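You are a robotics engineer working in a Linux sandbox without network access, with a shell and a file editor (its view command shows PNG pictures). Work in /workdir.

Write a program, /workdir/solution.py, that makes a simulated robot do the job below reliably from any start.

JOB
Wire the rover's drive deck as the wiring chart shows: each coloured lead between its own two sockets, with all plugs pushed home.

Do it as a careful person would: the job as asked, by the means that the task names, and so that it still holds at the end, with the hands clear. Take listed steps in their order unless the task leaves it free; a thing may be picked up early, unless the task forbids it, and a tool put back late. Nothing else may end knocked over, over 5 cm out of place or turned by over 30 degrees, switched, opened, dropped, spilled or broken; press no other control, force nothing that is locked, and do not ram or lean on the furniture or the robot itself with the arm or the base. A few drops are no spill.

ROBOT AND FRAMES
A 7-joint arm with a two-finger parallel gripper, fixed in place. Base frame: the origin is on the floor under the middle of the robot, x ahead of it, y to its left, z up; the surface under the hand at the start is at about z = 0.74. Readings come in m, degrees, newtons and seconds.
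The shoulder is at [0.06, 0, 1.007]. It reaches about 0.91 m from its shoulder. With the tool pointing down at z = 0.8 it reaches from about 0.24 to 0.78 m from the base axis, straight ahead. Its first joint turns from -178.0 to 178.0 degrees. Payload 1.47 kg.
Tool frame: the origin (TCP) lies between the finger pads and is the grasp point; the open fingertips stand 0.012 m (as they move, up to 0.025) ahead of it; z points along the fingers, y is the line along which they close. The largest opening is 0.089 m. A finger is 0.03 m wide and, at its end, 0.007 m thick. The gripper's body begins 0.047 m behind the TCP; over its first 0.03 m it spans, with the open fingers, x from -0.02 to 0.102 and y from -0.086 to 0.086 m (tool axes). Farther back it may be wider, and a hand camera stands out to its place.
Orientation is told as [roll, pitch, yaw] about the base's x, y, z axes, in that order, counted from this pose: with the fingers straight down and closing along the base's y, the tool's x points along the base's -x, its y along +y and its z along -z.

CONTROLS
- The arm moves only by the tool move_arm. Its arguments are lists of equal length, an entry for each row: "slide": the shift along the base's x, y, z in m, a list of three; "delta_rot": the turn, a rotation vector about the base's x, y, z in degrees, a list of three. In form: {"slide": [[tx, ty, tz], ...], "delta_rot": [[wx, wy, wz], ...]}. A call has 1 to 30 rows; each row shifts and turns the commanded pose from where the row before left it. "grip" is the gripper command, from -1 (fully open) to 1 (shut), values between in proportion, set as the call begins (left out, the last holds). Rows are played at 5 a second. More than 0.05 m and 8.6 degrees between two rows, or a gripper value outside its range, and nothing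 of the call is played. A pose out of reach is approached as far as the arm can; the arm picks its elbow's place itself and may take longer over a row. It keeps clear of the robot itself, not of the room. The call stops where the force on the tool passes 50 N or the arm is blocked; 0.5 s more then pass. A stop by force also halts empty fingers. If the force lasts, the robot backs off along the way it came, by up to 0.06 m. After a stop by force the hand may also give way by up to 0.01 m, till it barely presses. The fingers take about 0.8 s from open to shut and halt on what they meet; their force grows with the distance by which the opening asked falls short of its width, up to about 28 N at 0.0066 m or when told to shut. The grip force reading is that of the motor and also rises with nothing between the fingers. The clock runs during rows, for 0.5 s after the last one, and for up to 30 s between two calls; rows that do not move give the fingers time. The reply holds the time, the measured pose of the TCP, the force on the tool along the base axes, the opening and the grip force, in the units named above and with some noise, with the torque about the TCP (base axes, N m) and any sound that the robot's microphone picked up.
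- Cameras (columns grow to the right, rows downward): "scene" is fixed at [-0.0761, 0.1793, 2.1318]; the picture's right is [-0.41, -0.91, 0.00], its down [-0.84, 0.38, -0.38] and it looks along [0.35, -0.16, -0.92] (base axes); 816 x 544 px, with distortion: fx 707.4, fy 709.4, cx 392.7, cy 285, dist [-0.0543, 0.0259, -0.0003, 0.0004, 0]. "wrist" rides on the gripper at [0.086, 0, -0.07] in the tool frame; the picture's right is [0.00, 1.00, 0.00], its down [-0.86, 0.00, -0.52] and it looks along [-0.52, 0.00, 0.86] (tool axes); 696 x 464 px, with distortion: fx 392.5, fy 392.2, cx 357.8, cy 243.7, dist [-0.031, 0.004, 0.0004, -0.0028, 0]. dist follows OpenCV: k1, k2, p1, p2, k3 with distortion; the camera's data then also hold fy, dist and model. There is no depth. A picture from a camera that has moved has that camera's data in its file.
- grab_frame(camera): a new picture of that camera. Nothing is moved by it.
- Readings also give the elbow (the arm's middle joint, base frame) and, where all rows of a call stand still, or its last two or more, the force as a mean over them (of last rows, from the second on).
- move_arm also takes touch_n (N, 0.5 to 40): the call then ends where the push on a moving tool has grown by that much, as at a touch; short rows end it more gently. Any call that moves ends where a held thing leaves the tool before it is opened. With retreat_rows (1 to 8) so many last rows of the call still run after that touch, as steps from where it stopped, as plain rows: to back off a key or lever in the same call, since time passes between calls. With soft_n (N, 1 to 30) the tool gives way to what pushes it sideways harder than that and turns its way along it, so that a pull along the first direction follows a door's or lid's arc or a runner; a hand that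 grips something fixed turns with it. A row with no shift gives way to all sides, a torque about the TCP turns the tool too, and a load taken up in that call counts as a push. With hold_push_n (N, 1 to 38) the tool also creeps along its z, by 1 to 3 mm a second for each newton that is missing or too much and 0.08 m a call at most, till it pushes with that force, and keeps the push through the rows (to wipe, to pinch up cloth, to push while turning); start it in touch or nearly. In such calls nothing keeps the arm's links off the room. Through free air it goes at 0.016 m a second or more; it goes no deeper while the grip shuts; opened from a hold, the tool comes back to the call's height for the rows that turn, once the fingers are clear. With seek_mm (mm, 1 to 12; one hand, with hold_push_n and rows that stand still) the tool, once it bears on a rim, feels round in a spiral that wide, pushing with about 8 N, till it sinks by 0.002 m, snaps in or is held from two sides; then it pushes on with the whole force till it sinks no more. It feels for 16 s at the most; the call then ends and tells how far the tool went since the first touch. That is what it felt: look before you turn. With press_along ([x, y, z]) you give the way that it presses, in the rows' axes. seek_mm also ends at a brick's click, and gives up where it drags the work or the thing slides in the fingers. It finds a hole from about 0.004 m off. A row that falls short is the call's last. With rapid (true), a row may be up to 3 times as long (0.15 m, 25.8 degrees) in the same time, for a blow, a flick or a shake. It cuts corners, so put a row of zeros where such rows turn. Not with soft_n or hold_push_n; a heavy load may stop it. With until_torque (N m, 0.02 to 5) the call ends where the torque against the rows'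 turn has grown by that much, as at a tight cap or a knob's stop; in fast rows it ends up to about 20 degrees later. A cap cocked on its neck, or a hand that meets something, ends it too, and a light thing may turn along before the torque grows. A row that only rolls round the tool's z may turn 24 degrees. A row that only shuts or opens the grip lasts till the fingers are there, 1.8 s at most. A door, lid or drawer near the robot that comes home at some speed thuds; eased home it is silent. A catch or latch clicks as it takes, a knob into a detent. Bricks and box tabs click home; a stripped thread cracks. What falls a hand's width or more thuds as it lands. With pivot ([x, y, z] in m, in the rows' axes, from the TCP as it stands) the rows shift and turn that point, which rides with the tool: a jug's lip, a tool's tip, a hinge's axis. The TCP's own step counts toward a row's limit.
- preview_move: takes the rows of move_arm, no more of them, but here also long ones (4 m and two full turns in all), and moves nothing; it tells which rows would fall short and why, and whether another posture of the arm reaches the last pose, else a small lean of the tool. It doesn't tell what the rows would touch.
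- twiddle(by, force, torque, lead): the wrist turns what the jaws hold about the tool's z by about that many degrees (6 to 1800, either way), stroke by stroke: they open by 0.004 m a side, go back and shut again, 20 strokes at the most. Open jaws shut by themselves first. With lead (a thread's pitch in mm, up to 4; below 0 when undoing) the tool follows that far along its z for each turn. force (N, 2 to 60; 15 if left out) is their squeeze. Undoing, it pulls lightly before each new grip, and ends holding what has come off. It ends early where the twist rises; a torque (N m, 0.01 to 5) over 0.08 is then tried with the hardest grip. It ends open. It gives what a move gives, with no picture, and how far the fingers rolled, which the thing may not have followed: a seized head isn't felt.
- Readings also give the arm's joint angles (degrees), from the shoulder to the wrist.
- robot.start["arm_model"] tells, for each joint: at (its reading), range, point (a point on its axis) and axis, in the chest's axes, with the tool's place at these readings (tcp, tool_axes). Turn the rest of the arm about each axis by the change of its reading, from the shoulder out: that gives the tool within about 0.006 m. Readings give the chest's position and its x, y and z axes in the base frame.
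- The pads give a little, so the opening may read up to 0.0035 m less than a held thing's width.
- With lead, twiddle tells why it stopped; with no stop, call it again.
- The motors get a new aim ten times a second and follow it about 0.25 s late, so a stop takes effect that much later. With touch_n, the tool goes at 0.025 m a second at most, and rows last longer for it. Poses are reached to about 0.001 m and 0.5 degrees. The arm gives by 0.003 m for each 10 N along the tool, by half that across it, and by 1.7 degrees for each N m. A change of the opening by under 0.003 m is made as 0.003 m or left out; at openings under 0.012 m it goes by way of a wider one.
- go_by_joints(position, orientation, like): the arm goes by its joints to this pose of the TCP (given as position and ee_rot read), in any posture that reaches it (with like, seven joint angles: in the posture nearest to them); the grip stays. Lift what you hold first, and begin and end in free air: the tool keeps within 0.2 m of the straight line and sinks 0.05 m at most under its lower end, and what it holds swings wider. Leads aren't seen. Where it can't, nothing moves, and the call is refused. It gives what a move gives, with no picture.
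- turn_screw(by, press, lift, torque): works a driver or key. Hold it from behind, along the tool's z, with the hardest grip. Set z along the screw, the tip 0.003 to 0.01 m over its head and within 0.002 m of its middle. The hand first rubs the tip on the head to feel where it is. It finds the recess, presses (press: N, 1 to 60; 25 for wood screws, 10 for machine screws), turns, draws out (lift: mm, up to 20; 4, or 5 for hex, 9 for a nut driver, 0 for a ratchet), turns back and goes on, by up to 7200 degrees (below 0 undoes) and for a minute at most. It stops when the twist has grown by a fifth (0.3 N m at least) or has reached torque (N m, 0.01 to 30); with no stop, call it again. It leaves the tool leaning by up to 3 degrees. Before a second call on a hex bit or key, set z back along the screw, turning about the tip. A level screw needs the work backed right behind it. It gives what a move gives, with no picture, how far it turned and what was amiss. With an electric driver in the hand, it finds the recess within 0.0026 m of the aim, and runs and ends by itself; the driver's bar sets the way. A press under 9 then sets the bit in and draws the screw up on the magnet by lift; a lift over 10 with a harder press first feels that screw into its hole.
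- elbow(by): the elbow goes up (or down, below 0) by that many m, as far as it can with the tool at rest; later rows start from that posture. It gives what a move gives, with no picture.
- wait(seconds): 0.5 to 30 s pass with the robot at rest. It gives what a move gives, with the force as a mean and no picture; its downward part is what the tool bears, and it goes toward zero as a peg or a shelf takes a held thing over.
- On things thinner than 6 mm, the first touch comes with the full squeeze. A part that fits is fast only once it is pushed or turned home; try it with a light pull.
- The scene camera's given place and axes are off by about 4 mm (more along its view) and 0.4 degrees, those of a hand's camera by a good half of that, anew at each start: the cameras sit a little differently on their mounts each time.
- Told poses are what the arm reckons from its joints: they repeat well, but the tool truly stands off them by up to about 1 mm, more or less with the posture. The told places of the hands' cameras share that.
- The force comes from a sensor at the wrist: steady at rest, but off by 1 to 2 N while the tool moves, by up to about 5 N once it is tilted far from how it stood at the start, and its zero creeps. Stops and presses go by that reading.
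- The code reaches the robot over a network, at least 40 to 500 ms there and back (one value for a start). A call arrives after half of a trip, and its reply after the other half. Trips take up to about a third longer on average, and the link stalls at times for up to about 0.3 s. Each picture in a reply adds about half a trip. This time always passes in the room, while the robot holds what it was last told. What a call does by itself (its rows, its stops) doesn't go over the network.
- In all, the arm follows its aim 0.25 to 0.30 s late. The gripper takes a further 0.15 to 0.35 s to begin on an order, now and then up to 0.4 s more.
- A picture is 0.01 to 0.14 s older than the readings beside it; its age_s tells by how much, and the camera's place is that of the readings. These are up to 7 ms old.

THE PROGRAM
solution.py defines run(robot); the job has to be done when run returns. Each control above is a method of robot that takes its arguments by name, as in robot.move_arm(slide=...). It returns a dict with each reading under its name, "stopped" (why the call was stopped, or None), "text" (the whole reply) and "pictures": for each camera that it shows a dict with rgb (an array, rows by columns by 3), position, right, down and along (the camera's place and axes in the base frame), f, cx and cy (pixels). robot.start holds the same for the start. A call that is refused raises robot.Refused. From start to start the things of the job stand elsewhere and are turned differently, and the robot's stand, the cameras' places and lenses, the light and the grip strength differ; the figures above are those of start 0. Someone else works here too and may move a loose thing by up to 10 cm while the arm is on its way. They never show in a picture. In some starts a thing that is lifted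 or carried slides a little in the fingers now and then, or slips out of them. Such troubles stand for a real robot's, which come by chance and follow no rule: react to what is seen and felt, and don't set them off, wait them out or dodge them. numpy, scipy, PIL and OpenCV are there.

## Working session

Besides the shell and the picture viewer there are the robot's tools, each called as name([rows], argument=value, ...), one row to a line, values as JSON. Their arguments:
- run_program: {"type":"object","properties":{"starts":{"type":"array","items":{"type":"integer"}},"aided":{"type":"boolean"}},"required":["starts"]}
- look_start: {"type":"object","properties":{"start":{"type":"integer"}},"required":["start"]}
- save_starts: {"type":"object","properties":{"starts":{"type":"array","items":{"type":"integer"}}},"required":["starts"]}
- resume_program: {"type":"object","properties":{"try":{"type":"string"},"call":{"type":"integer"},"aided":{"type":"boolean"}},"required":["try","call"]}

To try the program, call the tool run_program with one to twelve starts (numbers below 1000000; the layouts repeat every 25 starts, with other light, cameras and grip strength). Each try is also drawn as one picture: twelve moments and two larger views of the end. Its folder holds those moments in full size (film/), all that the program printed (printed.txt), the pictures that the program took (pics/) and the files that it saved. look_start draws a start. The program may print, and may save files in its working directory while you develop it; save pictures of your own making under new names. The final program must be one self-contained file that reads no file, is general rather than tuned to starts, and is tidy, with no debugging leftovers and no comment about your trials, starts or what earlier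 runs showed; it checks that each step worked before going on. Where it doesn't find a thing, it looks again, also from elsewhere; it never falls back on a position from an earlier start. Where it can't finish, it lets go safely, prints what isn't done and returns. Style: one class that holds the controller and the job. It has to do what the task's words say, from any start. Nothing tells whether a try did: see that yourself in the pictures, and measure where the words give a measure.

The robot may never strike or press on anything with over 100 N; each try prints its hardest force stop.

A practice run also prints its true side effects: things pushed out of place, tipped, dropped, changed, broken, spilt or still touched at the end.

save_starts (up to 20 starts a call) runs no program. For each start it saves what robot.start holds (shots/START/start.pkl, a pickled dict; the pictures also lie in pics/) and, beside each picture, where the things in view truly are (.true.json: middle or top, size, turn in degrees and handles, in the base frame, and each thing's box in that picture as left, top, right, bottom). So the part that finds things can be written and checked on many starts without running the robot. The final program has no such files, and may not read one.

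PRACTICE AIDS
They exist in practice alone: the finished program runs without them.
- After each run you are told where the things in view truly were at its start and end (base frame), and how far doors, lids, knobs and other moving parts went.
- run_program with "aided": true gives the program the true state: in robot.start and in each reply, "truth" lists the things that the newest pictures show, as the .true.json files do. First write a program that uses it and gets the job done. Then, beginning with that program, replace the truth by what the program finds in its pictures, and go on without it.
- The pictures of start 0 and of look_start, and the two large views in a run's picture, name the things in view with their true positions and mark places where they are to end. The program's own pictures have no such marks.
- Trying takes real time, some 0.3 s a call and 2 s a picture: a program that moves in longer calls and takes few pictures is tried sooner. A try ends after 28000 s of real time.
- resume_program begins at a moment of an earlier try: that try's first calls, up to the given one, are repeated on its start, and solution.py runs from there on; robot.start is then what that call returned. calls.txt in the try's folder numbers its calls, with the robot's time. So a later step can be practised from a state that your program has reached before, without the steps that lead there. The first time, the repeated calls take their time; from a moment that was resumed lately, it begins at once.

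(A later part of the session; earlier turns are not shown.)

```bash
cd /workdir; cat src/d_job.py
```

```text
    def overview(self, side):
        """Looks over the table on the left (1) or right (-1) of the deck."""
        self.unwind(drawn_in(*self.viewpoint(self.deck + (.04, side * .33, -.03), .52, side * 90, 18, above=13)))
        self.views[side] = self.look()
        return self.views[side]

    def side_of(self, point):
        return 1 if point[1] > self.deck[1] else -1

    def anchor(self, colour):
        """The socket in which a lead has one end, or None."""
        return next((name for name, own in self.seated.items() if own == colour), None)

    def free_ends(self, but):
        """Where the other leads that have one end plugged in were left with their other end."""
        return {colour: end for colour, end in self.laid.items() if colour != but and len(self.open_ends(colour)) == 1}

    def plugs_in(self, shot, colour, anywhere=False):
        """The loose plugs of a lead that a picture shows, the likeliest first, and how likely they are together."""
        anchor = self.anchor(colour)
        anywhere = anywhere or anchor
        centre = self.socket(anchor) if anchor else on_level(shot, (shot.lens[0, 2], 180), self.table)
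        fits = [locate_plug([shot], colour, lump, self.table)
                for lump in lumps(shot, colour, centre, .29 if anchor else .34, self.table)
                if bare(shot, level_grid(lump, .04, .04, .004)) > .55 or anywhere and self.room(lump[None])[0] < .03]
        fits = [(plug, mark / 2 if self.misses_at(plug) and not anchor else mark)
                for plug, mark in fits if mark > (.3 if anywhere else .5)]
        fits.sort(key=lambda fit: -fit[1])
        fits = next((pair for pair in itertools.combinations(fits, 2)
                     if not anchor and one_lead(shot, colour, pair[0][0], pair[1][0])), fits[:1])
        return [plug for plug, _ in fits], sum(mark for _, mark in fits)

    def find_plugs(self, colour):
        """The loose plugs of a lead, and the picture that shows them."""
        first, anchor = self.expected.get(colour, 1), self.anchor(colour)
        finds = []
        for side in (first, -first):
            shot = self.overview(side)
            finds.append((*self.plugs_in(shot, colour), shot))
            if finds[-1][1] > (.5 if anchor else 1.1):
                break
        for yaw in (first * 50, -first * 50, first * 130, -first * 130):
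            if max(find[1] for find in finds) < .5:
                self.unwind(drawn_in(*self.viewpoint(self.deck + .12 * heading(yaw), .4, yaw, 25, above=10)))
                shot = self.look()
                finds.append((*self.plugs_in(shot, colour, anywhere=True), shot))
        plugs, _, shot = max(finds, key=lambda find: find[1])
        if not plugs:
            raise RuntimeError('no loose plug was found')
        self.expected[colour] = self.side_of(plugs[0])
        return plugs, shot

    # Taking a plug

    def grasp(self, colour, plug, angle, askew=0):
        """How to take a plug by the back half of its body, with its pin at an angle to the fingers."""
        pin, anchor, ahead = plug_axes(plug)[:, 0], self.anchor(colour), bearing(plug[:3] - SHOULDER)
        yaw = bearing(plug[:3] - self.socket(anchor)) if anchor and pin[2] < -.8 else bearing(pin)
        yaw = yaw if abs(pin @ heading(yaw + 90)) < .2 else bearing(pin)
        yaw = ahead + np.clip(wrap(yaw + askew - ahead), 2 - WRIST.swing, WRIST.swing - 2)
        tilt = np.degrees(np.arctan2(pin @ heading(yaw), -pin[2])) - angle
        axes = tool_axes(yaw, tilt)
        sine, _, cosine = in_tool(angle)
        for below in np.arange(.007, .001, -.0005):
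            along = min(below / cosine, -HEEL)
            middle = np.array([HEEL + along, 0, FINGERTIP - (below - along * cosine) / sine]) + .001 * in_tool(angle)
            place = plug[:3] - axes @ middle
            ends = place + FINGER_ENDS @ axes.T
            if min(ends[:, 2].min() - self.table, self.room(ends).min()) > .0008:
                break
        width = 2 * np.abs((np.vstack(plug_solids(plug, (BODY, SLEEVE))) - plug[:3]) @ axes[:, 1]).max()
        back = -axes @ in_tool(-38 if self.beside_plate(plug[:3]) > .015 else -np.clip(tilt, 0, 38))
        return SimpleNamespace(pose=(place, yaw, tilt), angle=angle, askew=askew, plug=plug, width=width, back=back,
                               before=(place + .07 * back, yaw, tilt))

    def misses_at(self, plug):
        return sum(np.linalg.norm(plug[:3] - place) < .02 for place in self.missed)

    def grasps(self, colour, plug):
        """The grasps that there is room for; first those that leave least to swivel, or steeper ones after a miss."""
        least = (0, 50, 62)[self.misses_at(plug) % 3]
        angles = sorted((30, 34, 24, 18, 44, 50, 56, 62, STEEPEST), key=lambda angle: angle < least) + [78, 89]
        ways = [(angle, 0) for angle in angles]
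        if self.beside_plate(plug[:3]) > .05:
            ways += [(angle, side * askew) for askew in (15, 25, 35, 45) for side in (-1, 1) for angle in (34, 44)]
        return (grasp for grasp in (self.grasp(colour, plug, *way) for way in ways) if -32 < grasp.pose[2] < 61
                and min(self.clearance(*grasp.pose), spare_reach(*grasp.pose)) > 0)

    def best_grasp(self, colour, plug):
        """The first grasp that the hand can get to, with the way to just before it, or None."""
        place, yaw, tilt = self.pose
        for grasp in self.grasps(colour, plug):
            grasp.off = max(np.linalg.norm(grasp.before[0] - place) / .17, abs(wrap(grasp.pose[1] - yaw)) / 35,
                            abs(grasp.pose[2] - tilt) / 40)
            near = grasp.off < (1 if self.beside_plate(plug[:3]) > .015 else .3)
            direct = near and self.passable([grasp.before, grasp.pose])
            grasp.way = [grasp.before] if direct else self.route(grasp.before, grasp.pose)
            if grasp.way:
                return grasp
        return None

    def crowding(self, shot, colour, plug):
        """How much of the room that the fingers need beside a plug is taken by other leads."""
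        places = corners(np.arange(-.022, .013, .002), (-.019, -.016, -.013, -.01, .01, .013, .016, .019), (-.005,))
        points = (plug[:3] + places @ turn([0, 0, plug[3]]).T)[None]
        others = [sample(shot, likeness(shot, other), points) for other in COLOURS if other != colour]
        return np.max(others, axis=0).mean()

    def relocate(self, shots, colour, plug):
        """A plug as the last pictures show it, even if it has moved, and whether both pictures agree on it."""
        best = fit_plug(shots, colour, plug, self.table)
        near = sorted(lumps(shots[-1], colour, plug, .13, self.table), key=lambda lump: np.linalg.norm(lump - plug[:3]))
        if best[1] < .8 and near:
            best = max(best, locate_plug(shots, colour, near[0], self.table), key=lambda fit: fit[1])
        if best[1] > .4:
            return best[0], True
        singly = [locate_plug(shots[-1:], colour, lump, self.table) for lump in near[:3]]
        best = max([best] + singly, key=lambda fit: fit[1])
        if best[1] < .35:
            raise RuntimeError('the plug is not where it was')
        return best[0], False

    def look_aside(self, colour, plug):
        """A near picture of a plug from beside the way that the hand will come, or None."""
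        place, yaw, tilt = next(self.grasps(colour, plug), self.grasp(colour, plug, 60)).pose
        sides = [(place + .14 * UP + side * .12 * heading(yaw + 90), yaw, np.clip(tilt, 25, 42)) for side in (-1, 1)]
        for side in sorted(sides, key=lambda side: abs(np.linalg.norm((side[0] - self.deck)[:2]) - .38)):
            goals = self.route(side if self.beside_plate(side[0]) > .01 else at_height(side, self.deck[2] + .18))
            if goals:
                self.fly(*goals, grip=grip_for(AJAR))
                return self.look()
        return None

    def comb(self, colour, grasp, shots):
        """If another lead's free end would be shut in between the fingers, pushes it aside; tells whether it did."""
        place, yaw, tilt = grasp.pose
        gap = corners(np.arange(-.016, .017, .002), np.arange(-.013, .014, .001), np.arange(-.01, .025, .002))
        gap, taken = gap @ tool_axes(yaw, tilt).T, np.zeros(len(gap), bool)
        for other, end in self.free_ends(colour).items():
            seen = [sample(shot, loose(shot, other), place + gap[None])[0] for shot in shots]
            taken |= (np.min(seen, axis=0) > .5) & (self.side_of(end) == self.side_of(place))
        if taken.sum() < 60:
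            return False
        aside = heading(yaw + 90) * np.sign(gap[taken].mean(0) @ heading(yaw + 90))
        start = at_height((grasp.plug[:3] + .04 * heading(yaw) - .008 * aside, yaw, 8), self.table + FINGERTIP + .004)
        for stroke in (.048, .036):
            if self.passable([raised(start, .045), start, (start[0] + stroke * aside, yaw, 8)]):
                self.spread(0)
                self.fly(raised(start, .045), raised(start, .025))
                self.move(start, touch_n=4)
                self.move((self.tcp + stroke * aside, yaw, 8), touch_n=8)
                self.move(raised(self.pose, .06))
                return True
        return False

    def close_in(self, colour, plug, shot):
        """Looks at a plug from aside and from over it, and returns its grasp with the hand just before it."""
        for attempt in range(4):
            aside = self.look_aside(colour, plug)
            if aside:
                plug, shot = self.relocate([shot, aside], colour, plug)[0], aside
            shots = [shot]
            for _ in range(3):
                grasp = self.best_grasp(colour, plug)
                if grasp is None:
                    raise RuntimeError('the plug is out of reach')
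                if len(shots) > 1 and grasp.off < .3:
                    if attempt < 2 and self.anchor(colour) and self.comb(colour, grasp, shots):
                        break
                    return grasp
                self.fly(*grasp.way, grip=grip_for(max(AJAR, grasp.width + .009)))
                shots = [shot, self.look()]
                plug, agreed = self.relocate(shots, colour, plug)
                if not agreed:
                    break
            shot = shots[-1]
        raise RuntimeError('the plug does not keep still')

    def rake(self, grasp):
        """Opens the fingers along the table as far as there is room, to shove aside what is in their way."""
        def fits(opening):
            knuckles = self.tcp + corners((0,), (-.05 - opening / 2, .05 + opening / 2), (-.05,)) @ self.axes.T
            return self.beside_plate(grasp.plug[:3]) > 0 and self.room(knuckles).min() > .008

        self.press(6, [STILL] * 10, grip=grip_for(next(filter(fits, (WIDEST, .07, .05)), AJAR + .006)))
        self.move(raised(self.pose, .025), grasp.before, touch_n=15)
        self.spread(AJAR)

    def square_up(self, grasp):
        """Takes a plug that is held by its edges anew, with the hand rolled about the pin, so that it turns flat."""
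        pin, middle = self.axes @ in_tool(grasp.angle), grasp.plug[:3]
        for roll in np.outer((24, -24), pin) * np.copysign(1, grasp.plug[5]):
            pivot, rolled = middle - self.tcp, turn(roll)
            if FLAT < self.state['opening'] < EDGES and self.gap(middle - rolled @ pivot, rolled @ self.axes) > -.004:
                self.spread(AJAR + .002)
                self.play([STILL] * 5, [roll / 4] * 4 + [STILL], pivot=pivot.tolist(), touch_n=6)
                self.spread(0)
                self.move(grasp.pose)

    def pick_up(self, colour, grasp):
        """Closes the fingers on a plug and lifts it; one that they can only get askew is dragged into the open."""
        place, yaw, tilt = grasp.pose
        self.fly(grasp.before, (place + .03 * grasp.back, yaw, tilt), grip=grip_for(max(AJAR, grasp.width + .009)))
        if self.move((place + .012 * grasp.back, yaw, tilt), grasp.pose, step=.025, touch_n=8) < .003:
            self.spread(0)
            if grasp.askew:
                aside = heading(grasp.plug[3] - np.copysign(90, grasp.askew))
                self.move((place + .045 * aside + .003 * UP, yaw, tilt), touch_n=8)
                self.let_go()
                raise RuntimeError('there was no room to take the plug')
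        rolled = grasp.width > .0175
        if rolled:
            self.square_up(grasp)
        if not THINNEST < self.state['opening'] < (EDGES if rolled else FLAT):
            self.rake(grasp)
            raise RuntimeError('the fingers did not close on the plug')
        self.held = hold_of(colour, (grasp.plug[:3] - self.tcp) @ self.axes * (1, 0, 1), grasp.angle)
        self.fly(raised(grasp.pose, .04))

    def take(self, colour):
        """Finds the loose plugs of a lead and takes the handier one."""
        plugs, shot = self.find_plugs(colour)

        def cost(plug):
            grasp = self.best_grasp(colour, plug)
            return (200 * self.crowding(shot, colour, plug) + 40 * self.misses_at(plug)
                    + (grasp.angle + 2 * abs(grasp.askew) + 2000 * grasp.width if grasp else 300))

        plug = min(plugs, key=cost) if len(plugs) > 1 else plugs[0]
        try:
            self.pick_up(colour, self.close_in(colour, plug, shot))
        except RuntimeError:
            self.missed.append(plug[:3])
            raise

    # Carrying it

    def carrying(self, point, yaw, tilt, hold=None):
        """The pose that has the tip of the held plug at a point."""
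        return point - tool_axes(yaw, tilt) @ (hold or self.held).tip, yaw, tilt

    def pushing(self, name, yaw, tilt):
        """The hand's poses with the held plug at a socket's mouth, and with it home and the hand given way."""
        mouth, upright = self.socket(name), swivelled(self.held, self.held.angle + tilt - SLANT)
        seat = mouth - (PINS[self.held.colour][0] - PROUD) * UP
        return [self.carrying(mouth, yaw, tilt), self.carrying(seat, yaw, tilt - SLANT, upright)]

    def entries(self, name, cord):
        """The hand's yaws and tilts for a socket, best first, with the cord to leave it towards a bearing."""
        mouth, options = self.socket(name), []
        now, trailing = self.path([self.pose])[0][1], not self.anchor(self.held.colour)
        for yaw in bearing(mouth - SHOULDER) + np.arange(-150, 151, 15):
            hand, twist = mouth + np.outer((.04, .08, .11, .14), heading(yaw)), abs(wrap(yaw + 180 - cord))
            cost = ((twist / 22) ** 2 + 25 * trailing * ramp(twist, 50, 80) + abs(yaw - now) / 40
                    + sum(8 * ramp(segment_distance(hand, *ends), .07, .02).sum() for ends in self.arches())
                    + sum(15 * ramp(abs(wrap(yaw - old.yaw)), 50, 10) for old in self.tried[name]))
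            for lean in (SLANT, 14, 19, 24, 29, 34, 40, 46):
                tilt = lean - self.held.angle
                poses = self.pushing(name, yaw, tilt)
                if tilt > -36 and min(min(self.clearance(*pose), spare_reach(*pose)) for pose in poses) > 0:
< truncated lines 262-277 >
... level_grid(end, .03, .03, .005), colour))
                    + 1000 * max(0, .032 - self.beside_plate(end))
                    + 1000 * max(0, .042 - self.room(end[None] + .02 * UP)[0])
                    + 1000 * max(0, .01 - min(self.clearance(*grasp.pose) + .009, spare_reach(*grasp.pose)))
                    + sum(30 * ramp(np.linalg.norm((end - other)[:2]), .055, .02) for other in others)
                    + sum(2 * ramp(segment_distance(line, *ends), .03, .01).sum() for ends in self.arches())
                    + sum(14 * ramp(abs(wrap(angle - old.way)), 15, 3) for old in self.tried[name])
                    + abs(angle - self.skew - middle))

        return sorted(self.skew + np.sign(middle) * np.arange(52, 129, 4), key=cost)

    def hoisted(self, goal):
        """The poses that lift the whole lead clear of the deck and the other leads, and take it over a pose."""
        place, yaw, tilt = self.pose
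        height = self.table + .40
        return [drawn_in(*at_height((place - .04 * heading(yaw) * (tilt > 10), yaw, np.clip(tilt, -10, 10)), height)),
                drawn_in(*at_height((*goal[:2], 0), height))]

    def leave_at(self, place):
        """Notes where the held lead's free end is to be looked for."""
        self.laid[self.held.colour], self.expected[self.held.colour] = place, self.side_of(place)

    def trail(self, name, way, yaw, tilt):
        """The poses that trail the held lead to a socket from a bearing, or None if the arm can't take them."""
        mouth, out = self.socket(name), heading(way)
        for start, lean in ((SPAN, 75), (.16, 70), (.16, 55)):
            lay = way + 180, lean - self.held.angle
            goals = [self.carrying(mouth + start * out + .17 * UP, *lay),
                     self.carrying(mouth + .03 * out + OVER_LEADS * UP, *lay),
                     self.carrying(mouth + .09 * UP, *lay), self.carrying(mouth + HOVER * UP, yaw, tilt)]
            goals = self.hoisted(goals[0]) + goals
            if self.passable(goals + self.pushing(name, yaw, tilt)):
                return goals
        return None

    def bring_first(self, names):
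        """Lifts the whole lead and trails it to the first socket in reach, leaving its other end on the table."""
        for name, (ways, yaws) in itertools.product(names, ((2, 2), (10, 4))):
            for way in self.lay_ways(name)[:ways]:
                for yaw, tilt in self.entries(name, way)[:yaws]:
                    goals = self.trail(name, way, yaw, tilt)
                    if goals:
                        self.tried[name].append(SimpleNamespace(yaw=yaw, way=way))
                        self.leave_at(self.socket(name) + SPAN * heading(way))
                        self.fly(*goals)
                        return name
            self.unwind(self.hoisted(self.pose)[0])
        raise RuntimeError('the socket is out of reach')

    def slackened(self, anchor, swerve=0):
        """The pose that has the held plug over the other leads and near enough to its plugged-in end."""
        _, yaw, tilt = self.pose
        out = (self.tip - self.socket(anchor)) * (1, 1, 0)
        point = self.socket(anchor) + min(.16, np.linalg.norm(out)) * unit(out) + OVER_LEADS * UP
        return drawn_in(*self.carrying(point, yaw + swerve, min(tilt, 10)))

    def bring_second(self, name, anchor):
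        """Carries a plug whose other end is plugged in to its socket, keeping the cord slack."""
        mouth = self.socket(name)
        cord = bearing(self.socket(anchor) - mouth)
        for (yaw, tilt), swerve in itertools.product(self.entries(name, cord)[:14], (0, 40, -40)):
            goals = [self.slackened(anchor, swerve), self.carrying(mouth + OVER_LEADS * UP, yaw, tilt),
                     self.carrying(mouth + HOVER * UP, yaw, tilt)]
            if self.passable(goals + self.pushing(name, yaw, tilt)):
                self.tried[name].append(SimpleNamespace(yaw=yaw, way=cord))
                return self.fly(*goals)
        raise RuntimeError('the socket is out of reach')

    def put_back(self):
        """Lays the held plug down on the table beside the deck, so that it can be taken afresh."""
        anchor, tilt = self.anchor(self.held.colour), min(50, 75 - self.held.angle)
        if anchor:
            spots = [(self.socket(anchor) + (SPAN + .015) * heading(way), way) for way in self.lay_ways(anchor)]
        else:
            spots = [(self.deck + (.13, side * y, 0), 0) for y in (.42, .37, .32, .27) for side in (1, -1)]
            spots.sort(key=lambda spot: -bare(self.views[self.side_of(spot[0])],
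                                              level_grid(spot[0] - (.13, 0, DECK_HEIGHT), .16, .03, .005)))
        for spot, yaw in spots:
            down = self.carrying(np.array([*spot[:2], self.table + .003]), yaw, tilt)
            over = drawn_in(down[0] - (.08 if anchor else .18) * heading(yaw) + .17 * UP, yaw, min(tilt, 20))
            goals = ([self.slackened(anchor)] if anchor else self.hoisted(over)) + [over, raised(down, .03)]
            if self.clearance(*raised(down, .004)) > 0 and self.passable(goals):
                self.leave_at(spot)
                self.fly(*goals)
                self.move(down, touch_n=5)
                break
        self.let_go()

    def let_go(self):
        self.held = None
        self.spread(max(AJAR, self.state['opening'] + .006))
        self.move(raised(self.pose, .035), step=.02)
        self.rise()

    # Setting it in

    def sight_socket(self, name):
        """A socket's mouth, moved onto the line of sight in which its ring shows."""
        shot, mouth = self.look(), self.socket(name)
        ring, _ = ring_centre(shot, mouth, .004)
        if ring is None:
            return mouth
        sight = unit(ring - shot.place)
        seen = shot.place + sight * ((mouth - shot.place) @ sight)
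        return seen if np.linalg.norm(seen - mouth) < .0025 else mouth

    def press(self, force, slides, turns=None, **options):
        """Plays rows while pushing straight down with a force."""
        return self.play(slides, turns, hold_push_n=force, press_along=[0, 0, -1], **options)

    def ease(self):
        """Eases the fingers on the pressed-down plug; one held by its edges may roll flat and is gripped anew."""
        for _ in range(2):
            tip = self.tip
            if self.press(13, [STILL] * 5, grip=grip_for(self.state['opening'] - .003)):
                return
            self.spread(0)
            self.held.tip = (tip - self.tcp) @ self.axes * (1, 0, 1)
            self.press(13, [STILL] * 4)

    def swivel(self, lean, yaw, mouth):
        """With the pin's tip in the mouth, eases the fingers and moves them on till the plug stands upright."""
        ahead = heading(yaw)
        self.press(13, [STILL] * 2 + [.001 * ahead] * 5)
        if self.tip[2] > mouth[2] - .001:
            self.press(13, [STILL] * 3, seek_mm=6)
        self.ease()
        pivot = pivot_of(self.held)
        goal = (self.tcp + self.axes @ pivot) @ ahead + travel_for(lean)
        for _ in range(3):
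            left = goal - (self.tcp + self.axes @ pivot) @ ahead
            if left < .0012:
                break
            left += max(-.003, (7 + self.force @ ahead) / 2000)
            count = int(left / .002) + 1
            self.press(13, [ahead * left / count] * count + [STILL] * 2)
        left = goal - (self.tcp + self.axes @ pivot) @ ahead
        self.held = swivelled(self.held, lean - np.degrees(left / LEVER[0]))
        self.press(10, [STILL] * 5, grip=grip_for(0), soft_n=1)

    def aground(self, mouth):
        """Whether the fingers have come down on a socket's block."""
        return (self.tcp + FINGER_ENDS @ self.axes.T)[:, 2].min() < mouth[2] + .002

    def grip_higher(self):
        """Takes a plug that stands in its socket farther back."""
        self.spread(self.state['opening'] + .006)
        self.move(raised(self.pose, .005))
        self.spread(0)

    def mend_grip(self, mouth):
        """For a plug that has slid back in the fingers: takes it higher if its pin is held from two sides."""
        self.press(2, [STILL] * 7, soft_n=1)
        aside, pushes = self.axes[:, 1], []
        for shift in (.001, -.002, .001):
            self.play([shift * aside] * 2 + [STILL] * 2)
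            pushes.append(self.force @ aside)
        if pushes[1] - pushes[0] < 10:
            self.held.tries += 2
            raise RuntimeError('the plug has shifted in the fingers')
        self.grip_higher()
        self.held.tip, self.held.angle = (mouth - .007 * UP - self.tcp) @ self.axes * (1, 0, 1), -self.pose[2]

    def rock_home(self, mouth, yaw, clicks):
        """Pushes hard with the plug leaning a little to one side and the other, until it snaps."""
        for lean in (2, SLANT, 10, -5):
            if self.aground(mouth):
                self.mend_grip(mouth)
            change = lean - self.held.angle - self.pose[2]
            if abs(change) > 4.5:
                count = int(abs(change) / 2.5) + 1
                self.press(14, [STILL] * count, [-heading(yaw + 90) * change / count] * count,
                           pivot=(self.tip - self.tcp).tolist())
            if self.clicks <= clicks:
                self.press(35, [STILL] * 7, soft_n=1)
            if self.clicks > clicks:
                return

    def stir(self, mouth, yaw):
        """Draws the pin out and takes it round the mouth, to shove away a cord that lies under the plug."""
        self.press(2, [STILL] * 4, soft_n=1)
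        self.fly(raised(self.pose, mouth[2] + .004 - self.tip[2]), step=.005)
        ring = [mouth + .002 * UP + min(.012, .004 + angle / 12000) * heading(yaw + angle)
                for angle in range(0, 451, 45)]
        self.move(*(self.carrying(point, yaw, SLANT - self.held.angle) for point in ring), touch_n=10)

    def wrench(self):
        """The mean force and moment on the tool at rest."""
        readings = []
        for _ in range(3):
            self.note(self.robot.wait(seconds=.5))
            readings.append([*self.force, *self.state['moment']])
        return np.mean(readings, axis=0)

    def feel_tip(self, level):
        """With the pin pressed on a block's top, tells from force and moment how the plug sits in the fingers."""
        pressed, axes, depth = self.wrench(), self.axes, level - self.tcp[2]
        self.move(raised(self.pose, .018))
        fx, fy, fz, mx, my, _ = pressed - self.wrench()
        tip = np.array([(depth * fx - my) / max(fz, 1), (mx + depth * fy) / max(fz, 1), depth]) @ axes
        if fz < 12 or np.linalg.norm(tip - self.held.tip) > .025 or abs(tip[1]) > .006:
            raise RuntimeError('something other than the pin bears on the deck')
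        old, new = self.held.tip - pivot_of(self.held), tip - pivot_of(self.held)
        self.held.angle += np.degrees(np.arctan2(new[0], new[2]) - np.arctan2(old[0], old[2]))
        self.held.tip = tip * (1, .5, 1)

    def set_in(self, mouth, yaw, planned):
        """One go at feeling the held plug into a socket and pushing it home; tells whether it snapped."""
        lean = self.held.angle + planned if self.held.angle + planned > SLANT + 5 else SLANT
        short = (.002 - .0025 * np.sin(np.radians(lean))) * (lean > SLANT)
        landing = self.carrying(mouth + .003 * UP - short * heading(yaw), yaw, lean - self.held.angle)
        self.fly(raised(landing, .015))
        if self.move(landing, touch_n=6) > .012:
            raise RuntimeError('something is in the way of the plug')
        clicks, inside = self.clicks, False
        if lean > SLANT:
            self.swivel(lean, yaw, mouth)
            inside = self.tip[2] < mouth[2] - .0035
        if self.clicks <= clicks and not inside:
            self.press(28, [STILL] * 3, seek_mm=6, soft_n=1)
            inside = 'sank' in str(self.state['stopped'])
        if self.clicks <= clicks and not inside:
            self.press(24, [STILL] * 6)
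        if self.clicks <= clicks and np.linalg.norm((self.tip - mouth)[:2]) > .012:
            raise RuntimeError('the pin slid away from the socket')
        if self.clicks <= clicks and (inside or self.tip[2] < mouth[2] - .001):
            self.rock_home(mouth, yaw, clicks)
        if self.clicks > clicks:
            return True
        if inside or self.tip[2] < mouth[2] - .0065:
            self.stir(mouth, yaw)
        else:
            self.feel_tip(mouth[2])
        return False

    def push_fully(self, mouth):
        """Pushes a plug on past its snap till it sinks no more; fingers that are down on the block take it higher."""
        body = mouth + PROUD * UP
        for _ in range(2):
            if self.aground(mouth):
                self.press(2, [STILL] * 4, soft_n=1)
                self.grip_higher()
            gripped = (body - self.tcp) @ self.axes
            self.press(32, [STILL] * 7, soft_n=1)
            if (self.tcp + self.axes @ gripped)[2] > body[2] - .001:
                break
        self.press(2, [STILL] * 4, soft_n=1)

    def plug_in(self, name):
        """From just over a socket, sets the held plug in and lets go of it."""
        _, yaw, planned = self.pose
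        mouth = self.sight_socket(name)
        try:
            if not any(self.set_in(mouth, yaw, planned) for _ in range(2)):
                raise RuntimeError('the plug did not go home')
        except RuntimeError:
            self.move(raised(self.pose, HOVER), step=.015)
            self.disentangle()
            raise
        self.seated[name], self.seats[name] = self.held.colour, self.pose[1] + 45 * (self.state['opening'] > FLAT)
        self.held = None
        self.push_fully(mouth)
        self.let_go()

    def unplug(self, name):
        """Takes a plug out of its socket again."""
        colour, middle = self.seated[name], np.array([-.004, 0, FINGERTIP - .004])
        seat = self.socket(name) - (PINS[colour][0] - PROUD) * UP
        for twist, angle in itertools.product((0, 180, 90, -90), (12, 0, 24)):
            hold = hold_of(colour, middle, angle)
            pose = self.carrying(seat, self.seats[name] + twist, -angle, hold)
            goals = self.clearance(*pose, name) > 0 and self.route(raised(pose, OVER_LEADS), pose, skip=name)
            if goals:
                break
        else:
            raise RuntimeError('the plugged-in end is out of reach')
        self.fly(*goals, raised(pose, .04), grip=grip_for(AJAR + .004))
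        if self.move(pose, touch_n=12) < .004:
            self.spread(0)
        if not THINNEST < self.state['opening'] < EDGES:
            self.seats[name] += 90
            self.let_go()
            raise RuntimeError('the fingers did not close on the plugged-in end')
        self.held, self.pops = hold, self.pops + 1
        self.unplugged.append(name)
        del self.seated[name]
        self.move(raised(pose, .012), step=.002)
        self.fly(raised(pose, HOVER))
        self.disentangle()
```

```bash
cd /workdir; sed -n 260,280p src/d_job.py; cat src/e_run.py; cat m_stress.py; cat build.sh
```

```text
                poses = self.pushing(name, yaw, tilt)
                if tilt > -36 and min(min(self.clearance(*pose), spare_reach(*pose)) for pose in poses) > 0:
                    cramped = 12 * ramp(spare_reach(*poses[1]), .06, 0)
                    options.append((cost + cramped + lean + 4 * (lean > SLANT), yaw, tilt))
                    break
        return [option[1:] for option in sorted(options)]

    def lay_ways(self, name):
        """The bearings from a socket in which its lead's other end may be left on the table, best first."""
        mouth, colour = self.socket(name), self.held.colour
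        middle, others = FAN.get(name, np.copysign(90, SOCKETS[name][1])), self.free_ends(colour).values()

        def cost(angle):
            way = heading(angle)
            end = (mouth + SPAN * way) * (1, 1, 0) + self.table * UP
            line = mouth + np.arange(.03, .19, .01)[:, None] * way + .035 * UP
            grasp = self.grasp(colour, np.array([*end[:2], self.table + .016, angle, 30, 0]), 30)
            return (20 * (1 - bare(self.views[self.side_of(end)], level_grid(end, .03, .03, .005), colour))
                    + 1000 * max(0, .032 - self.beside_plate(end))
                    + 1000 * max(0, .042 - self.room(end[None] + .02 * UP)[0])
                    + 1000 * max(0, .01 - min(self.clearance(*grasp.pose) + .009, spare_reach(*grasp.pose)))

    # The job

    def survey(self):
        """Finds the deck, reads the chart, and notes where the leads lie and in which order they can be taken."""
        self.find_deck()
        self.read_chart()
        self.gauge_deck()
        shots = {side: self.overview(side) for side in (-1, 1)}
        for colour in COLOURS:
            self.expected[colour] = max(shots, key=lambda side: self.plugs_in(shots[side], colour)[1])
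        self.order = self.untangled([pair for side, shot in shots.items() for pair in crossings(
            shot, level_grid(self.deck + (.06, side * .335, .004 - DECK_HEIGHT), .26, .14, .001))])

    def inwards(self):
        """The leads from the ends of the hub inwards, so that no cord comes to lie over an empty socket of the hub."""
        return sorted(self.plan, key=lambda colour: (abs(HUB[self.plan[colour][0]][1]) < .05,
                                                     -abs(OUTER[self.plan[colour][1]][1])))

    def untangled(self, crossed):
        """The order that takes a lead before those that it lies on, and else keeps neighbours in the hub in turn."""
        weights = dict.fromkeys(crossed, 10)
        for pair in itertools.combinations(self.inwards(), 2):
            first, second = (np.array(HUB[self.plan[colour][0]]) for colour in pair)
            weights.setdefault(pair, (.04 / np.linalg.norm(first - second)) ** 4 * (1 if abs(first[1]) > .05 else .1))
        return min(itertools.permutations(self.inwards()),
                   key=lambda order: sum(weights.get(pair, 0) for pair in itertools.combinations(order[::-1], 2)))

    def open_ends(self, colour):
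        return [name for name in self.plan[colour] if name not in self.seated]

    def next_lead(self):
        """The lead whose turn it is, or None; the hub's ends come first, and a lead that keeps failing waits."""
        due = ([colour for colour in self.order if len(self.open_ends(colour)) == 2]
               + [colour for colour in reversed(self.inwards()) if len(self.open_ends(colour)) == 1])
        rounds = {colour: len(self.troubles[colour]) // 7 for colour in due}
        return min((colour for colour in due if rounds[colour] < 3), key=rounds.get, default=None)

    def wire_end(self, colour):
        """Plugs in one more end of a lead; if its free end can't be had, the plugged-in one changes sockets."""
        if self.held and (self.held.colour != colour or self.held.tries >= 2):
            self.put_back()
        if not self.held:
            self.misses[colour] += 1
            if self.misses[colour] % 4 == 0 and self.anchor(colour):
                self.unplug(self.anchor(colour))
            else:
                self.take(colour)
            if self.held.angle > STEEPEST:
                self.put_back()
                self.take(colour)
            self.misses[colour] = 0
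        self.held.tries += 1
        names, anchor = sorted(self.open_ends(colour), key=self.unplugged.count), self.anchor(colour)
        if anchor:
            self.bring_second(names[0], anchor)
        self.plug_in(names[0] if anchor else self.bring_first(names))

    def check_seats(self):
        """Looks at the deck from three sides, and forgets the plugs whose sockets show empty."""
        for yaw in (-70, 0, 70):
            self.unwind(drawn_in(*self.viewpoint(self.deck, .4, yaw, 25)))
            shot = self.look()
            for name in list(self.seated):
                if socket_empty(shot, self.socket(name), self.seated[name]):
                    self.troubles[self.seated.pop(name)].append('it came out again')
        self.pops = self.heard['pop']

    def wire(self):
        """Plugs in end after end, trying again in other ways where something goes wrong."""
        while colour := self.next_lead():
            try:
                if self.held or self.heard['pop'] <= self.pops:
                    self.wire_end(colour)
                if self.heard['pop'] > self.pops or not self.next_lead():
                    self.check_seats()
            except self.setbacks as trouble:
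                self.troubles[colour].append(trouble)

    def withdraw(self):
        """Leaves the hand empty and clear of everything."""
        try:
            if self.held:
                self.put_back()
            self.rise()
        except self.setbacks:
            with contextlib.suppress(*self.setbacks):
                self.let_go()

    def run(self):
        try:
            self.survey()
        except self.setbacks as trouble:
            print(f'Nothing is wired: {trouble}.')
            return
        self.wire()
        self.withdraw()
        print(f'{len(self.seated)} of {len(SOCKETS)} plugs are home.')
        for colour in self.plan:
            for name in self.open_ends(colour):
                print(f'The {colour} lead is not in socket {name}: {self.troubles[colour][-1]}.')


def run(robot):
    Wiring(robot).run()
REDO = {0: ('orange', 'green'), 1: ('purple', 'pink'), 2: ('yellow', 'white'), 3: ('blue', 'red')}[START % 4]
class Stress(Dev):
    forced = ()
    def entries(self, name, cord):
        if name in '2367' and not self.anchor(self.held.colour) and not self.tried[name]:
            cord = cord + {'2': 45, '3': -45, '6': 25, '7': -40}[name]
        return super().entries(name, cord)
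    def pick_up(self, colour, grasp):
        if colour in ('red', 'white', 'pink') and self.anchor(colour) and not self.troubles[colour]:
            shift = .005 * plug_axes(grasp.plug)[:, 0] * (1, 1, 0)
            grasp.pose = (grasp.pose[0] + shift, *grasp.pose[1:]); grasp.plug = grasp.plug + np.append(shift, [0, 0, 0]); log('   DEEP')
        super().pick_up(colour, grasp)
    def wire_end(self, colour):
        if colour in REDO and self.anchor(colour) and colour not in self.forced and not self.held:
            self.forced += (colour,); self.misses[colour] = 3; log('   FORCED REDO', colour)
            if colour == REDO[0] and START % 8 < 4:
                self.troubles[colour] += ['forced'] * 6; raise RuntimeError('forced to wait')
        super().wire_end(colour)
def run(robot):
    w = Stress(Spy(robot))
    try: w.run()
    except Exception: log(traceback.format_exc()); print('CRASH')
    print(len(w.seated), w.heard)
#!/bin/bash
# build.sh [main file]: with a main file builds the development version, without it the final one
cd /workdir
if [ -n "$1" ]; then cat src/[a-e]_*.py devtail.py $1 > solution.py; else cat src/[a-e]_*.py > solution.py; fi
python3 -m py_compile solution.py && wc -l solution.py
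```

```bash
cd /workdir; cat src/c_arm.py
```

```text
class Wiring:
    """The controller and the job.

    A pose is the place of the TCP, its yaw and its tilt. A step that does not work raises a RuntimeError.
    """

    def __init__(self, robot):
        self.robot = robot
        self.setbacks = (RuntimeError, robot.Refused)
        self.heard = {'snap': 0, 'pop': 0}
        self.note(robot.start)
        self.mount = np.zeros(6)  # how the hand camera sits off its told place
        self.white = None  # the table's colour
        self.deck, self.skew, self.found_deck = (TABLE + DECK_HEIGHT) * UP, 0.0, False
        self.chart = None  # the chart's pose
        self.plan = {}  # each lead's two sockets
        self.order = []  # the order in which the leads are taken off the table
        self.views = {}  # the last picture of the table on either side of the deck
        self.expected = {}  # the side on which a lead's loose plugs are looked for first
        self.laid = {}  # where a lead's free end was left
        self.held = None  # how the plug in the fingers sits
        self.seated = {}  # the colour of the plug in each filled socket
        self.seats = {}  # the yaw with which that plug can be gripped again
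        self.unplugged = []  # the sockets from which a plug had to be taken out again
        self.pops = 0  # how many of the plugs that were heard to come out are accounted for
        self.tried = {name: [] for name in SOCKETS}  # the ways in which each socket has been approached
        self.missed = []  # the places of plugs that could not be taken
        self.misses = dict.fromkeys(COLOURS, 0)  # how often in a row that has happened to each lead
        self.troubles = {colour: [] for colour in COLOURS}

    # Moving

    def listen(self, reply):
        for sound in self.heard:
            self.heard[sound] += any(line.startswith('heard') and sound in line for line in reply['text'].splitlines())
        return reply

    def note(self, reply):
        self.state = self.listen(reply)
        self.tcp = np.array(reply['position'])
        self.axes = Rotation.from_euler('xyz', reply['ee_rot'], degrees=True).as_matrix() @ tool_axes(180, 0)
        self.force = np.array(reply['force'])

    @property
    def pose(self):
        return (self.tcp, *tool_angles(self.axes))

    @property
    def tip(self):
        return self.tcp + self.axes @ self.held.tip

    @property
    def clicks(self):
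        """How many more plugs were heard to go in than to come out."""
        return self.heard['snap'] - self.heard['pop']

    def play(self, slides, turns=None, **options):
        """Plays rows, and tells whether they ran to their end."""
        slides = np.array(slides, float)
        turns = 0 * slides if turns is None else np.array(turns, float)
        for first in range(0, len(slides), 30):
            self.note(self.robot.move_arm(slide=slides[first:first + 30].tolist(),
                                          delta_rot=turns[first:first + 30].tolist(), **options))
            if self.held and self.state['opening'] < .011:
                self.held = None
                raise RuntimeError('the plug slipped out of the fingers')
            if self.state['stopped']:
                return False
        return True

    def spread(self, opening):
        self.play([STILL], grip=grip_for(opening))

    def path(self, goals, step=.045, angle=8.0):
        """Close poses from here through the goals; the yaw goes the way round that the last joint allows."""
        place, yaw, tilt = self.pose
        wound = bearing(place - SHOULDER) - self.state['joint angles'][6]
        if abs(wrap(yaw - bearing(place - SHOULDER))) < 150:
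            wound = bearing(place - SHOULDER)
        poses = [np.array([*place, wound + wrap(yaw - wound), tilt])]
        for place, yaw, tilt in goals:
            ahead = bearing(place - SHOULDER)
            start, last = poses[-1], poses[-1][3] + wrap(yaw - poses[-1][3])
            change = np.array([*place, last if abs(last - ahead) < 185 else ahead + wrap(yaw - ahead), tilt]) - start
            count = int(np.ceil(max(np.linalg.norm(change[:3]) / step, np.hypot(*change[3:]) / angle, 1)))
            poses += [start + change * (i + 1) / count for i in range(count)]
        return [(pose[:3], pose[3], pose[4]) for pose in poses[1:]]

    def rows(self, poses):
        frames = [self.axes] + [tool_axes(yaw, tilt) for _, yaw, tilt in poses]
        turns = [Rotation.from_matrix(new @ old.T).as_rotvec(degrees=True) for old, new in zip(frames, frames[1:])]
        return np.diff([self.tcp] + [pose[0] for pose in poses], axis=0), np.array(turns)

    def passable(self, goals, skip=None):
        """Whether the arm can take the hand through some poses, without its meeting anything fixed."""
        if any(spare_reach(*pose) < 0 for pose in goals):
            return False
        if any(self.clearance(*pose, skip) < 0 for pose in self.path(goals, .06, 15)[1:]):
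            return False
        ways = (self.path(goals, .15 * coarse, 20 * coarse) for coarse in (1, 1.5, 2, 4))
        slides, turns = self.rows(next(poses for poses in ways if len(poses) <= 30))
        try:
            reply = self.listen(self.robot.preview_move(slide=slides.tolist(), delta_rot=turns.tolist()))
        except self.robot.Refused:
            return False
        return 'fall short' not in reply['text']

    def move(self, *goals, step=.045, **options):
        """Goes through some poses, and tells how far it ended from the last."""
        slides, turns = self.rows(self.path(goals, step))
        parts = (np.linalg.norm(turns, axis=1) // 8.5).astype(int) + 1
        slides, turns = (np.repeat(rows / parts[:, None], parts, axis=0) for rows in (slides, turns))
        self.play([*slides, STILL], [*turns, STILL], **options)
        return np.linalg.norm(self.tcp - goals[-1][0])

    def fly(self, *goals, **options):
        if self.move(*goals, **options) > .012:
            self.play([STILL] * 8, soft_n=3)
            raise RuntimeError('the hand did not get where it was going')

    def disentangle(self):
        """Takes the hand gently up, with empty fingers swung out from under the cord; if one catches, otherwise."""
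        start = place, yaw, tilt = self.pose
        ways = [(.07, 0, 10), (0, 0, tilt), (-.05, 0, tilt), (.05, .06, 10), (.05, -.06, 10), (.12, 0, 30)]
        for ahead, aside, lean in ways[bool(self.held):]:
            shift, lean = ahead * heading(yaw) + aside * heading(yaw + 90), max(lean, tilt)
            goals = [drawn_in(place + .7 * shift + .04 * UP, yaw, (tilt + lean) / 2),
                     drawn_in(*at_height((place + shift, yaw, lean), self.deck[2] + OVER_ARCHES))]
            if min(self.clearance(*pose) for pose in goals) > 0:
                self.move(*goals, touch_n=4)
                if not self.state['stopped']:
                    return
                self.move(start, touch_n=8)
        self.move(drawn_in(*at_height(start, self.deck[2] + .24)), touch_n=40)
        if self.state['stopped']:
            self.move(start, step=.01)
            raise RuntimeError('a cord has caught on the hand')

    def rise(self):
        """Takes the hand straight up, and then as near the robot as it takes to get high over everything."""
        if self.arches() and self.tcp[2] < self.deck[2] + OVER_ARCHES - .01 and self.beside_plate(self.tcp) < .05:
            self.disentangle()
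        place, yaw, tilt = self.pose
        if place[2] < self.deck[2] + .2:
            self.move(drawn_in(*at_height(self.pose, max(place[2], self.deck[2] + .14))),
                      drawn_in(*at_height((place, yaw, np.clip(tilt, -15, 30)), self.deck[2] + .24)))

    def route(self, goal, *then, skip=None):
        """A clear way over the deck and its leads to a pose, such that the poses after it are in reach, or None."""
        place, yaw, tilt = self.pose
        most = 20 if abs(self.path([goal])[-1][1] - self.path([self.pose])[0][1]) > 60 else 90
        heights = self.deck[2] + np.array([.18, .25, .32])
        for height in heights:
            goals = [drawn_in(*at_height((place, yaw, min(tilt, most)), np.clip(place[2], height, heights[-1]))),
                     drawn_in(*at_height((*goal[:2], min(goal[2], most)), max(height, goal[0][2]))), goal]
            if self.passable(goals + list(then), skip):
                return goals
        return None

    def unwind(self, pose):
        """Takes the empty hand to a high pose, with the arm in its plain posture."""
        place, yaw, tilt = pose
        self.rise()
        ahead = bearing(place - SHOULDER)
        angles = Rotation.from_matrix(tool_axes(yaw, tilt) @ tool_axes(180, 0).T).as_euler('xyz', degrees=True)
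        try:
            self.note(self.robot.go_by_joints(position=place.tolist(), orientation=angles.tolist(),
                                              like=[ahead, 0, 0, 105, 0, 75, wrap(ahead - yaw)]))
        except self.robot.Refused:
            self.move(pose)

    # The room

    @property
    def table(self):
        return self.deck[2] - DECK_HEIGHT

    def on_deck(self, points):
        return self.deck + np.asarray(points) @ turn([0, 0, self.skew]).T

    def socket(self, name):
        return self.on_deck((*SOCKETS[name], 0))

    def beside_plate(self, point):
        """How far a point lies outside the deck's outline."""
        return box_distance(((point - self.deck) @ turn([0, 0, self.skew]))[:2], np.negative(PLATE[:2]), PLATE[:2])

    def arches(self):
        """The ends of the leads that are done."""
        return [list(map(self.socket, ends)) for colour, ends in self.plan.items() if not self.open_ends(colour)]

    def room(self, points, skip=None):
        """How far points are from the deck, the plugs in it, the counter and the chart."""
        local = (points - self.deck) @ turn([0, 0, self.skew])
        boxes = [((-PLATE[0], -PLATE[1], -1), (*PLATE[:2], PLATE[2] - DECK_HEIGHT))]
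        boxes += [((x - .005, y - .005, -1), (x + .005, y + .005, BOLT[2] - DECK_HEIGHT))
                  for x, y in corners((-1, 1), (-1, 1)) * BOLT[:2]]
        boxes += [((x0, y0, -1), (x1, y1, 0)) for x0, x1, y0, y1, _ in BLOCKS]
        boxes += [((-1, -2, -1), (1, y, z)) for y, z in COUNTER]
        boxes += [((x - .009, y - .009, 0), (x + .009, y + .009, .042))
                  for x, y in (SOCKETS[name] for name in self.seated if name != skip)]
        low, high = np.array(boxes).transpose(1, 0, 2)
        distance = box_distance(local[:, None], low, high).min(1)
        if self.chart is not None:
            x, y, z = ((points - self.chart[:3]) @ turn([0, 0, self.chart[3]])).T
            lean = np.radians(CHART.lean)
            beyond = np.array([np.maximum(z * np.sin(lean) - x * np.cos(lean), x - CHART.foot),
                               np.abs(y) - CHART.half, z - CHART.length * np.cos(lean)])
            distance = np.minimum(distance, np.linalg.norm(np.maximum(beyond, 0), axis=0) - .008)
        return distance

    def clearance(self, place, yaw, tilt, skip=None):
        return self.gap(place, tool_axes(yaw, tilt), skip)

    def gap(self, place, axes, skip=None):
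        """The least gap between the hand or wrist and the fixed things; the fingers may come to the table."""
        aside = unit(np.cross(heading(bearing(place - SHOULDER) + 90), axes[:, 2]))
        balls = np.vstack([FINGER_BALLS, HAND_BALLS])
        centres = np.vstack([place + balls[:, :3] @ axes.T, place - WRIST.behind * axes[:, 2] + WRIST.aside * aside])
        radii = np.append(balls[:, 3], WRIST.radius)
        over_table = (centres[:, 2] - radii - self.table)[len(FINGER_BALLS):]
        return min((self.room(centres, skip) - radii).min(), over_table.min())

    # Looking

    def look(self):
        picture = self.listen(self.robot.grab_frame(camera='wrist'))['pictures']['wrist']
        left, _, right = np.linalg.svd(np.transpose([picture[name] for name in ('right', 'down', 'along')]))
        lens = np.array([[picture['f'], 0, picture['cx']], [0, picture['fy'], picture['cy']], [0, 0, 1.0]])
        shot = SimpleNamespace(place=np.array(picture['position']), axes=left @ right, lens=lens, maps={},
                               dist=np.array(picture['dist'], float), rgb=picture['rgb'].astype(np.float32) / 255)
        shot = remounted(shot, self.mount)
        shot.clear = 1 - cover(shot, [self.tcp + solid @ self.axes.T for solid in finger_solids(self.state['opening'])])
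        shot.range = (shot.place[2] - self.table) / max(-shot.axes[2, 2], .5)
        if not self.found_deck:
            self.white = table_white(shot)
        develop(shot, self.white)
        self.mask_mimics(shot)
        return shot

    def mask_mimics(self, shot):
        """Marks, for each colour, the known things that could be taken for a loose plug of it."""
        chart = []
        if self.chart is not None:
            across, along = corners((-CHART.half - .006, CHART.half + .006), (0, CHART.length + .005)).T
            face = chart_points(self.chart, across, along)
            chart = [np.vstack([face, face[::2] + CHART.foot * heading(self.chart[3])])]
        shot.mimics = {}
        for colour in COLOURS:
            blocks = [self.on_deck(corners((x0 - .002, x1 + .002), (y0 - .002, y1 + .002), (-.028, .001)))
                      for x0, x1, y0, y1, like in BLOCKS if colour in like or colour == 'white']
            plugs = [self.socket(name) + corners((-.013, .013), (-.013, .013), (0, .05))
                     for name, own in self.seated.items() if own == colour]
            shot.mimics[colour] = cover(shot, chart + blocks + plugs)

    def viewpoint(self, target, distance, yaw, tilt, above=6):
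        """The pose that shows a target from a distance, some degrees above the middle of the picture."""
        lens = target - distance * tool_axes(yaw, tilt + above) @ in_tool(-LENS_TILT)
        return lens - tool_axes(yaw, tilt) @ LENS, yaw, tilt

    def find_deck(self):
        """Finds the green hub from high up."""
        for x, y in ((.42, -.04), (.36, .12), (.36, -.2), (.5, -.04)):
            self.unwind((np.array([x, y, self.table + .34]), 0, 28))
            shot = self.look()
            grid = level_grid(np.array([x + .04, y, self.deck[2]]), .2, .3, .002)
            score = cv2.blur(sample(shot, likeness(shot, 'green'), grid), (99, 39), borderType=cv2.BORDER_CONSTANT)
            if score.max() > .4:
                self.deck, self.found_deck = grid[np.unravel_index(score.argmax(), score.shape)], True
                return
        raise RuntimeError('the deck was not found')

    def read_chart(self):
        """Finds the chart and reads from its coloured dots which two sockets each lead has."""
        for across, distance in ((0, .46), (.08, .42), (-.08, .42), (0, .52)):
            self.fly(self.viewpoint(self.deck + (.24, across, .09), distance, 0, 50, above=8))
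            shot = self.look()
            pose, match = find_chart(shot, np.array([self.deck[0] + .19, self.deck[1], self.table]))
            if match > .35:
                self.chart = pose
                inner, outer = read_dots(shot, pose, HUB), read_dots(shot, pose, OUTER)
                if inner and outer:
                    self.plan = {colour: (inner[colour], outer[colour]) for colour in COLOURS}
                    return
        raise RuntimeError('the chart could not be read')

    def gauge_deck(self):
        """Finds the deck's exact pose and how the camera sits on its mount, from the sockets seen from all round."""
        sightings = []
        for distance, yaw, tilt in ((.30, 50, 40), (.28, 100, 5), (.26, 0, 25), (.28, -100, 5), (.30, -50, 40)):
            self.fly(self.viewpoint(self.deck, distance, yaw, tilt))
            shot = self.look()
            rings = [(place, ring_centre(shot, self.socket(name), .008)[0]) for name, place in SOCKETS.items()]
            rings = [((*place, 0), project(shot, ring)) for place, ring in rings if ring is not None]
            if rings:
                sightings.append((shot, *map(np.array, zip(*rings))))

        def misfit(trial):
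            deck, axes = self.deck + trial[:3] / 1000, turn([0, 0, trial[3]])
            errors = [project(remounted(shot, trial[4:]), deck + places @ axes.T) - pixels
                      for shot, places, pixels in sightings]
            return np.concatenate([np.vstack(errors).ravel(), trial[4:7] / 10, trial[7:]])

        fit = least_squares(misfit, np.zeros(10), loss='cauchy', f_scale=.5) if sightings else None
        if fit is None or (np.abs(fit.fun) < 1).sum() < 50:
            raise RuntimeError('the sockets were not found')
        self.deck, self.skew, self.mount = self.deck + fit.x[:3] / 1000, fit.x[3], fit.x[4:]
        self.chart[2] = self.table
```

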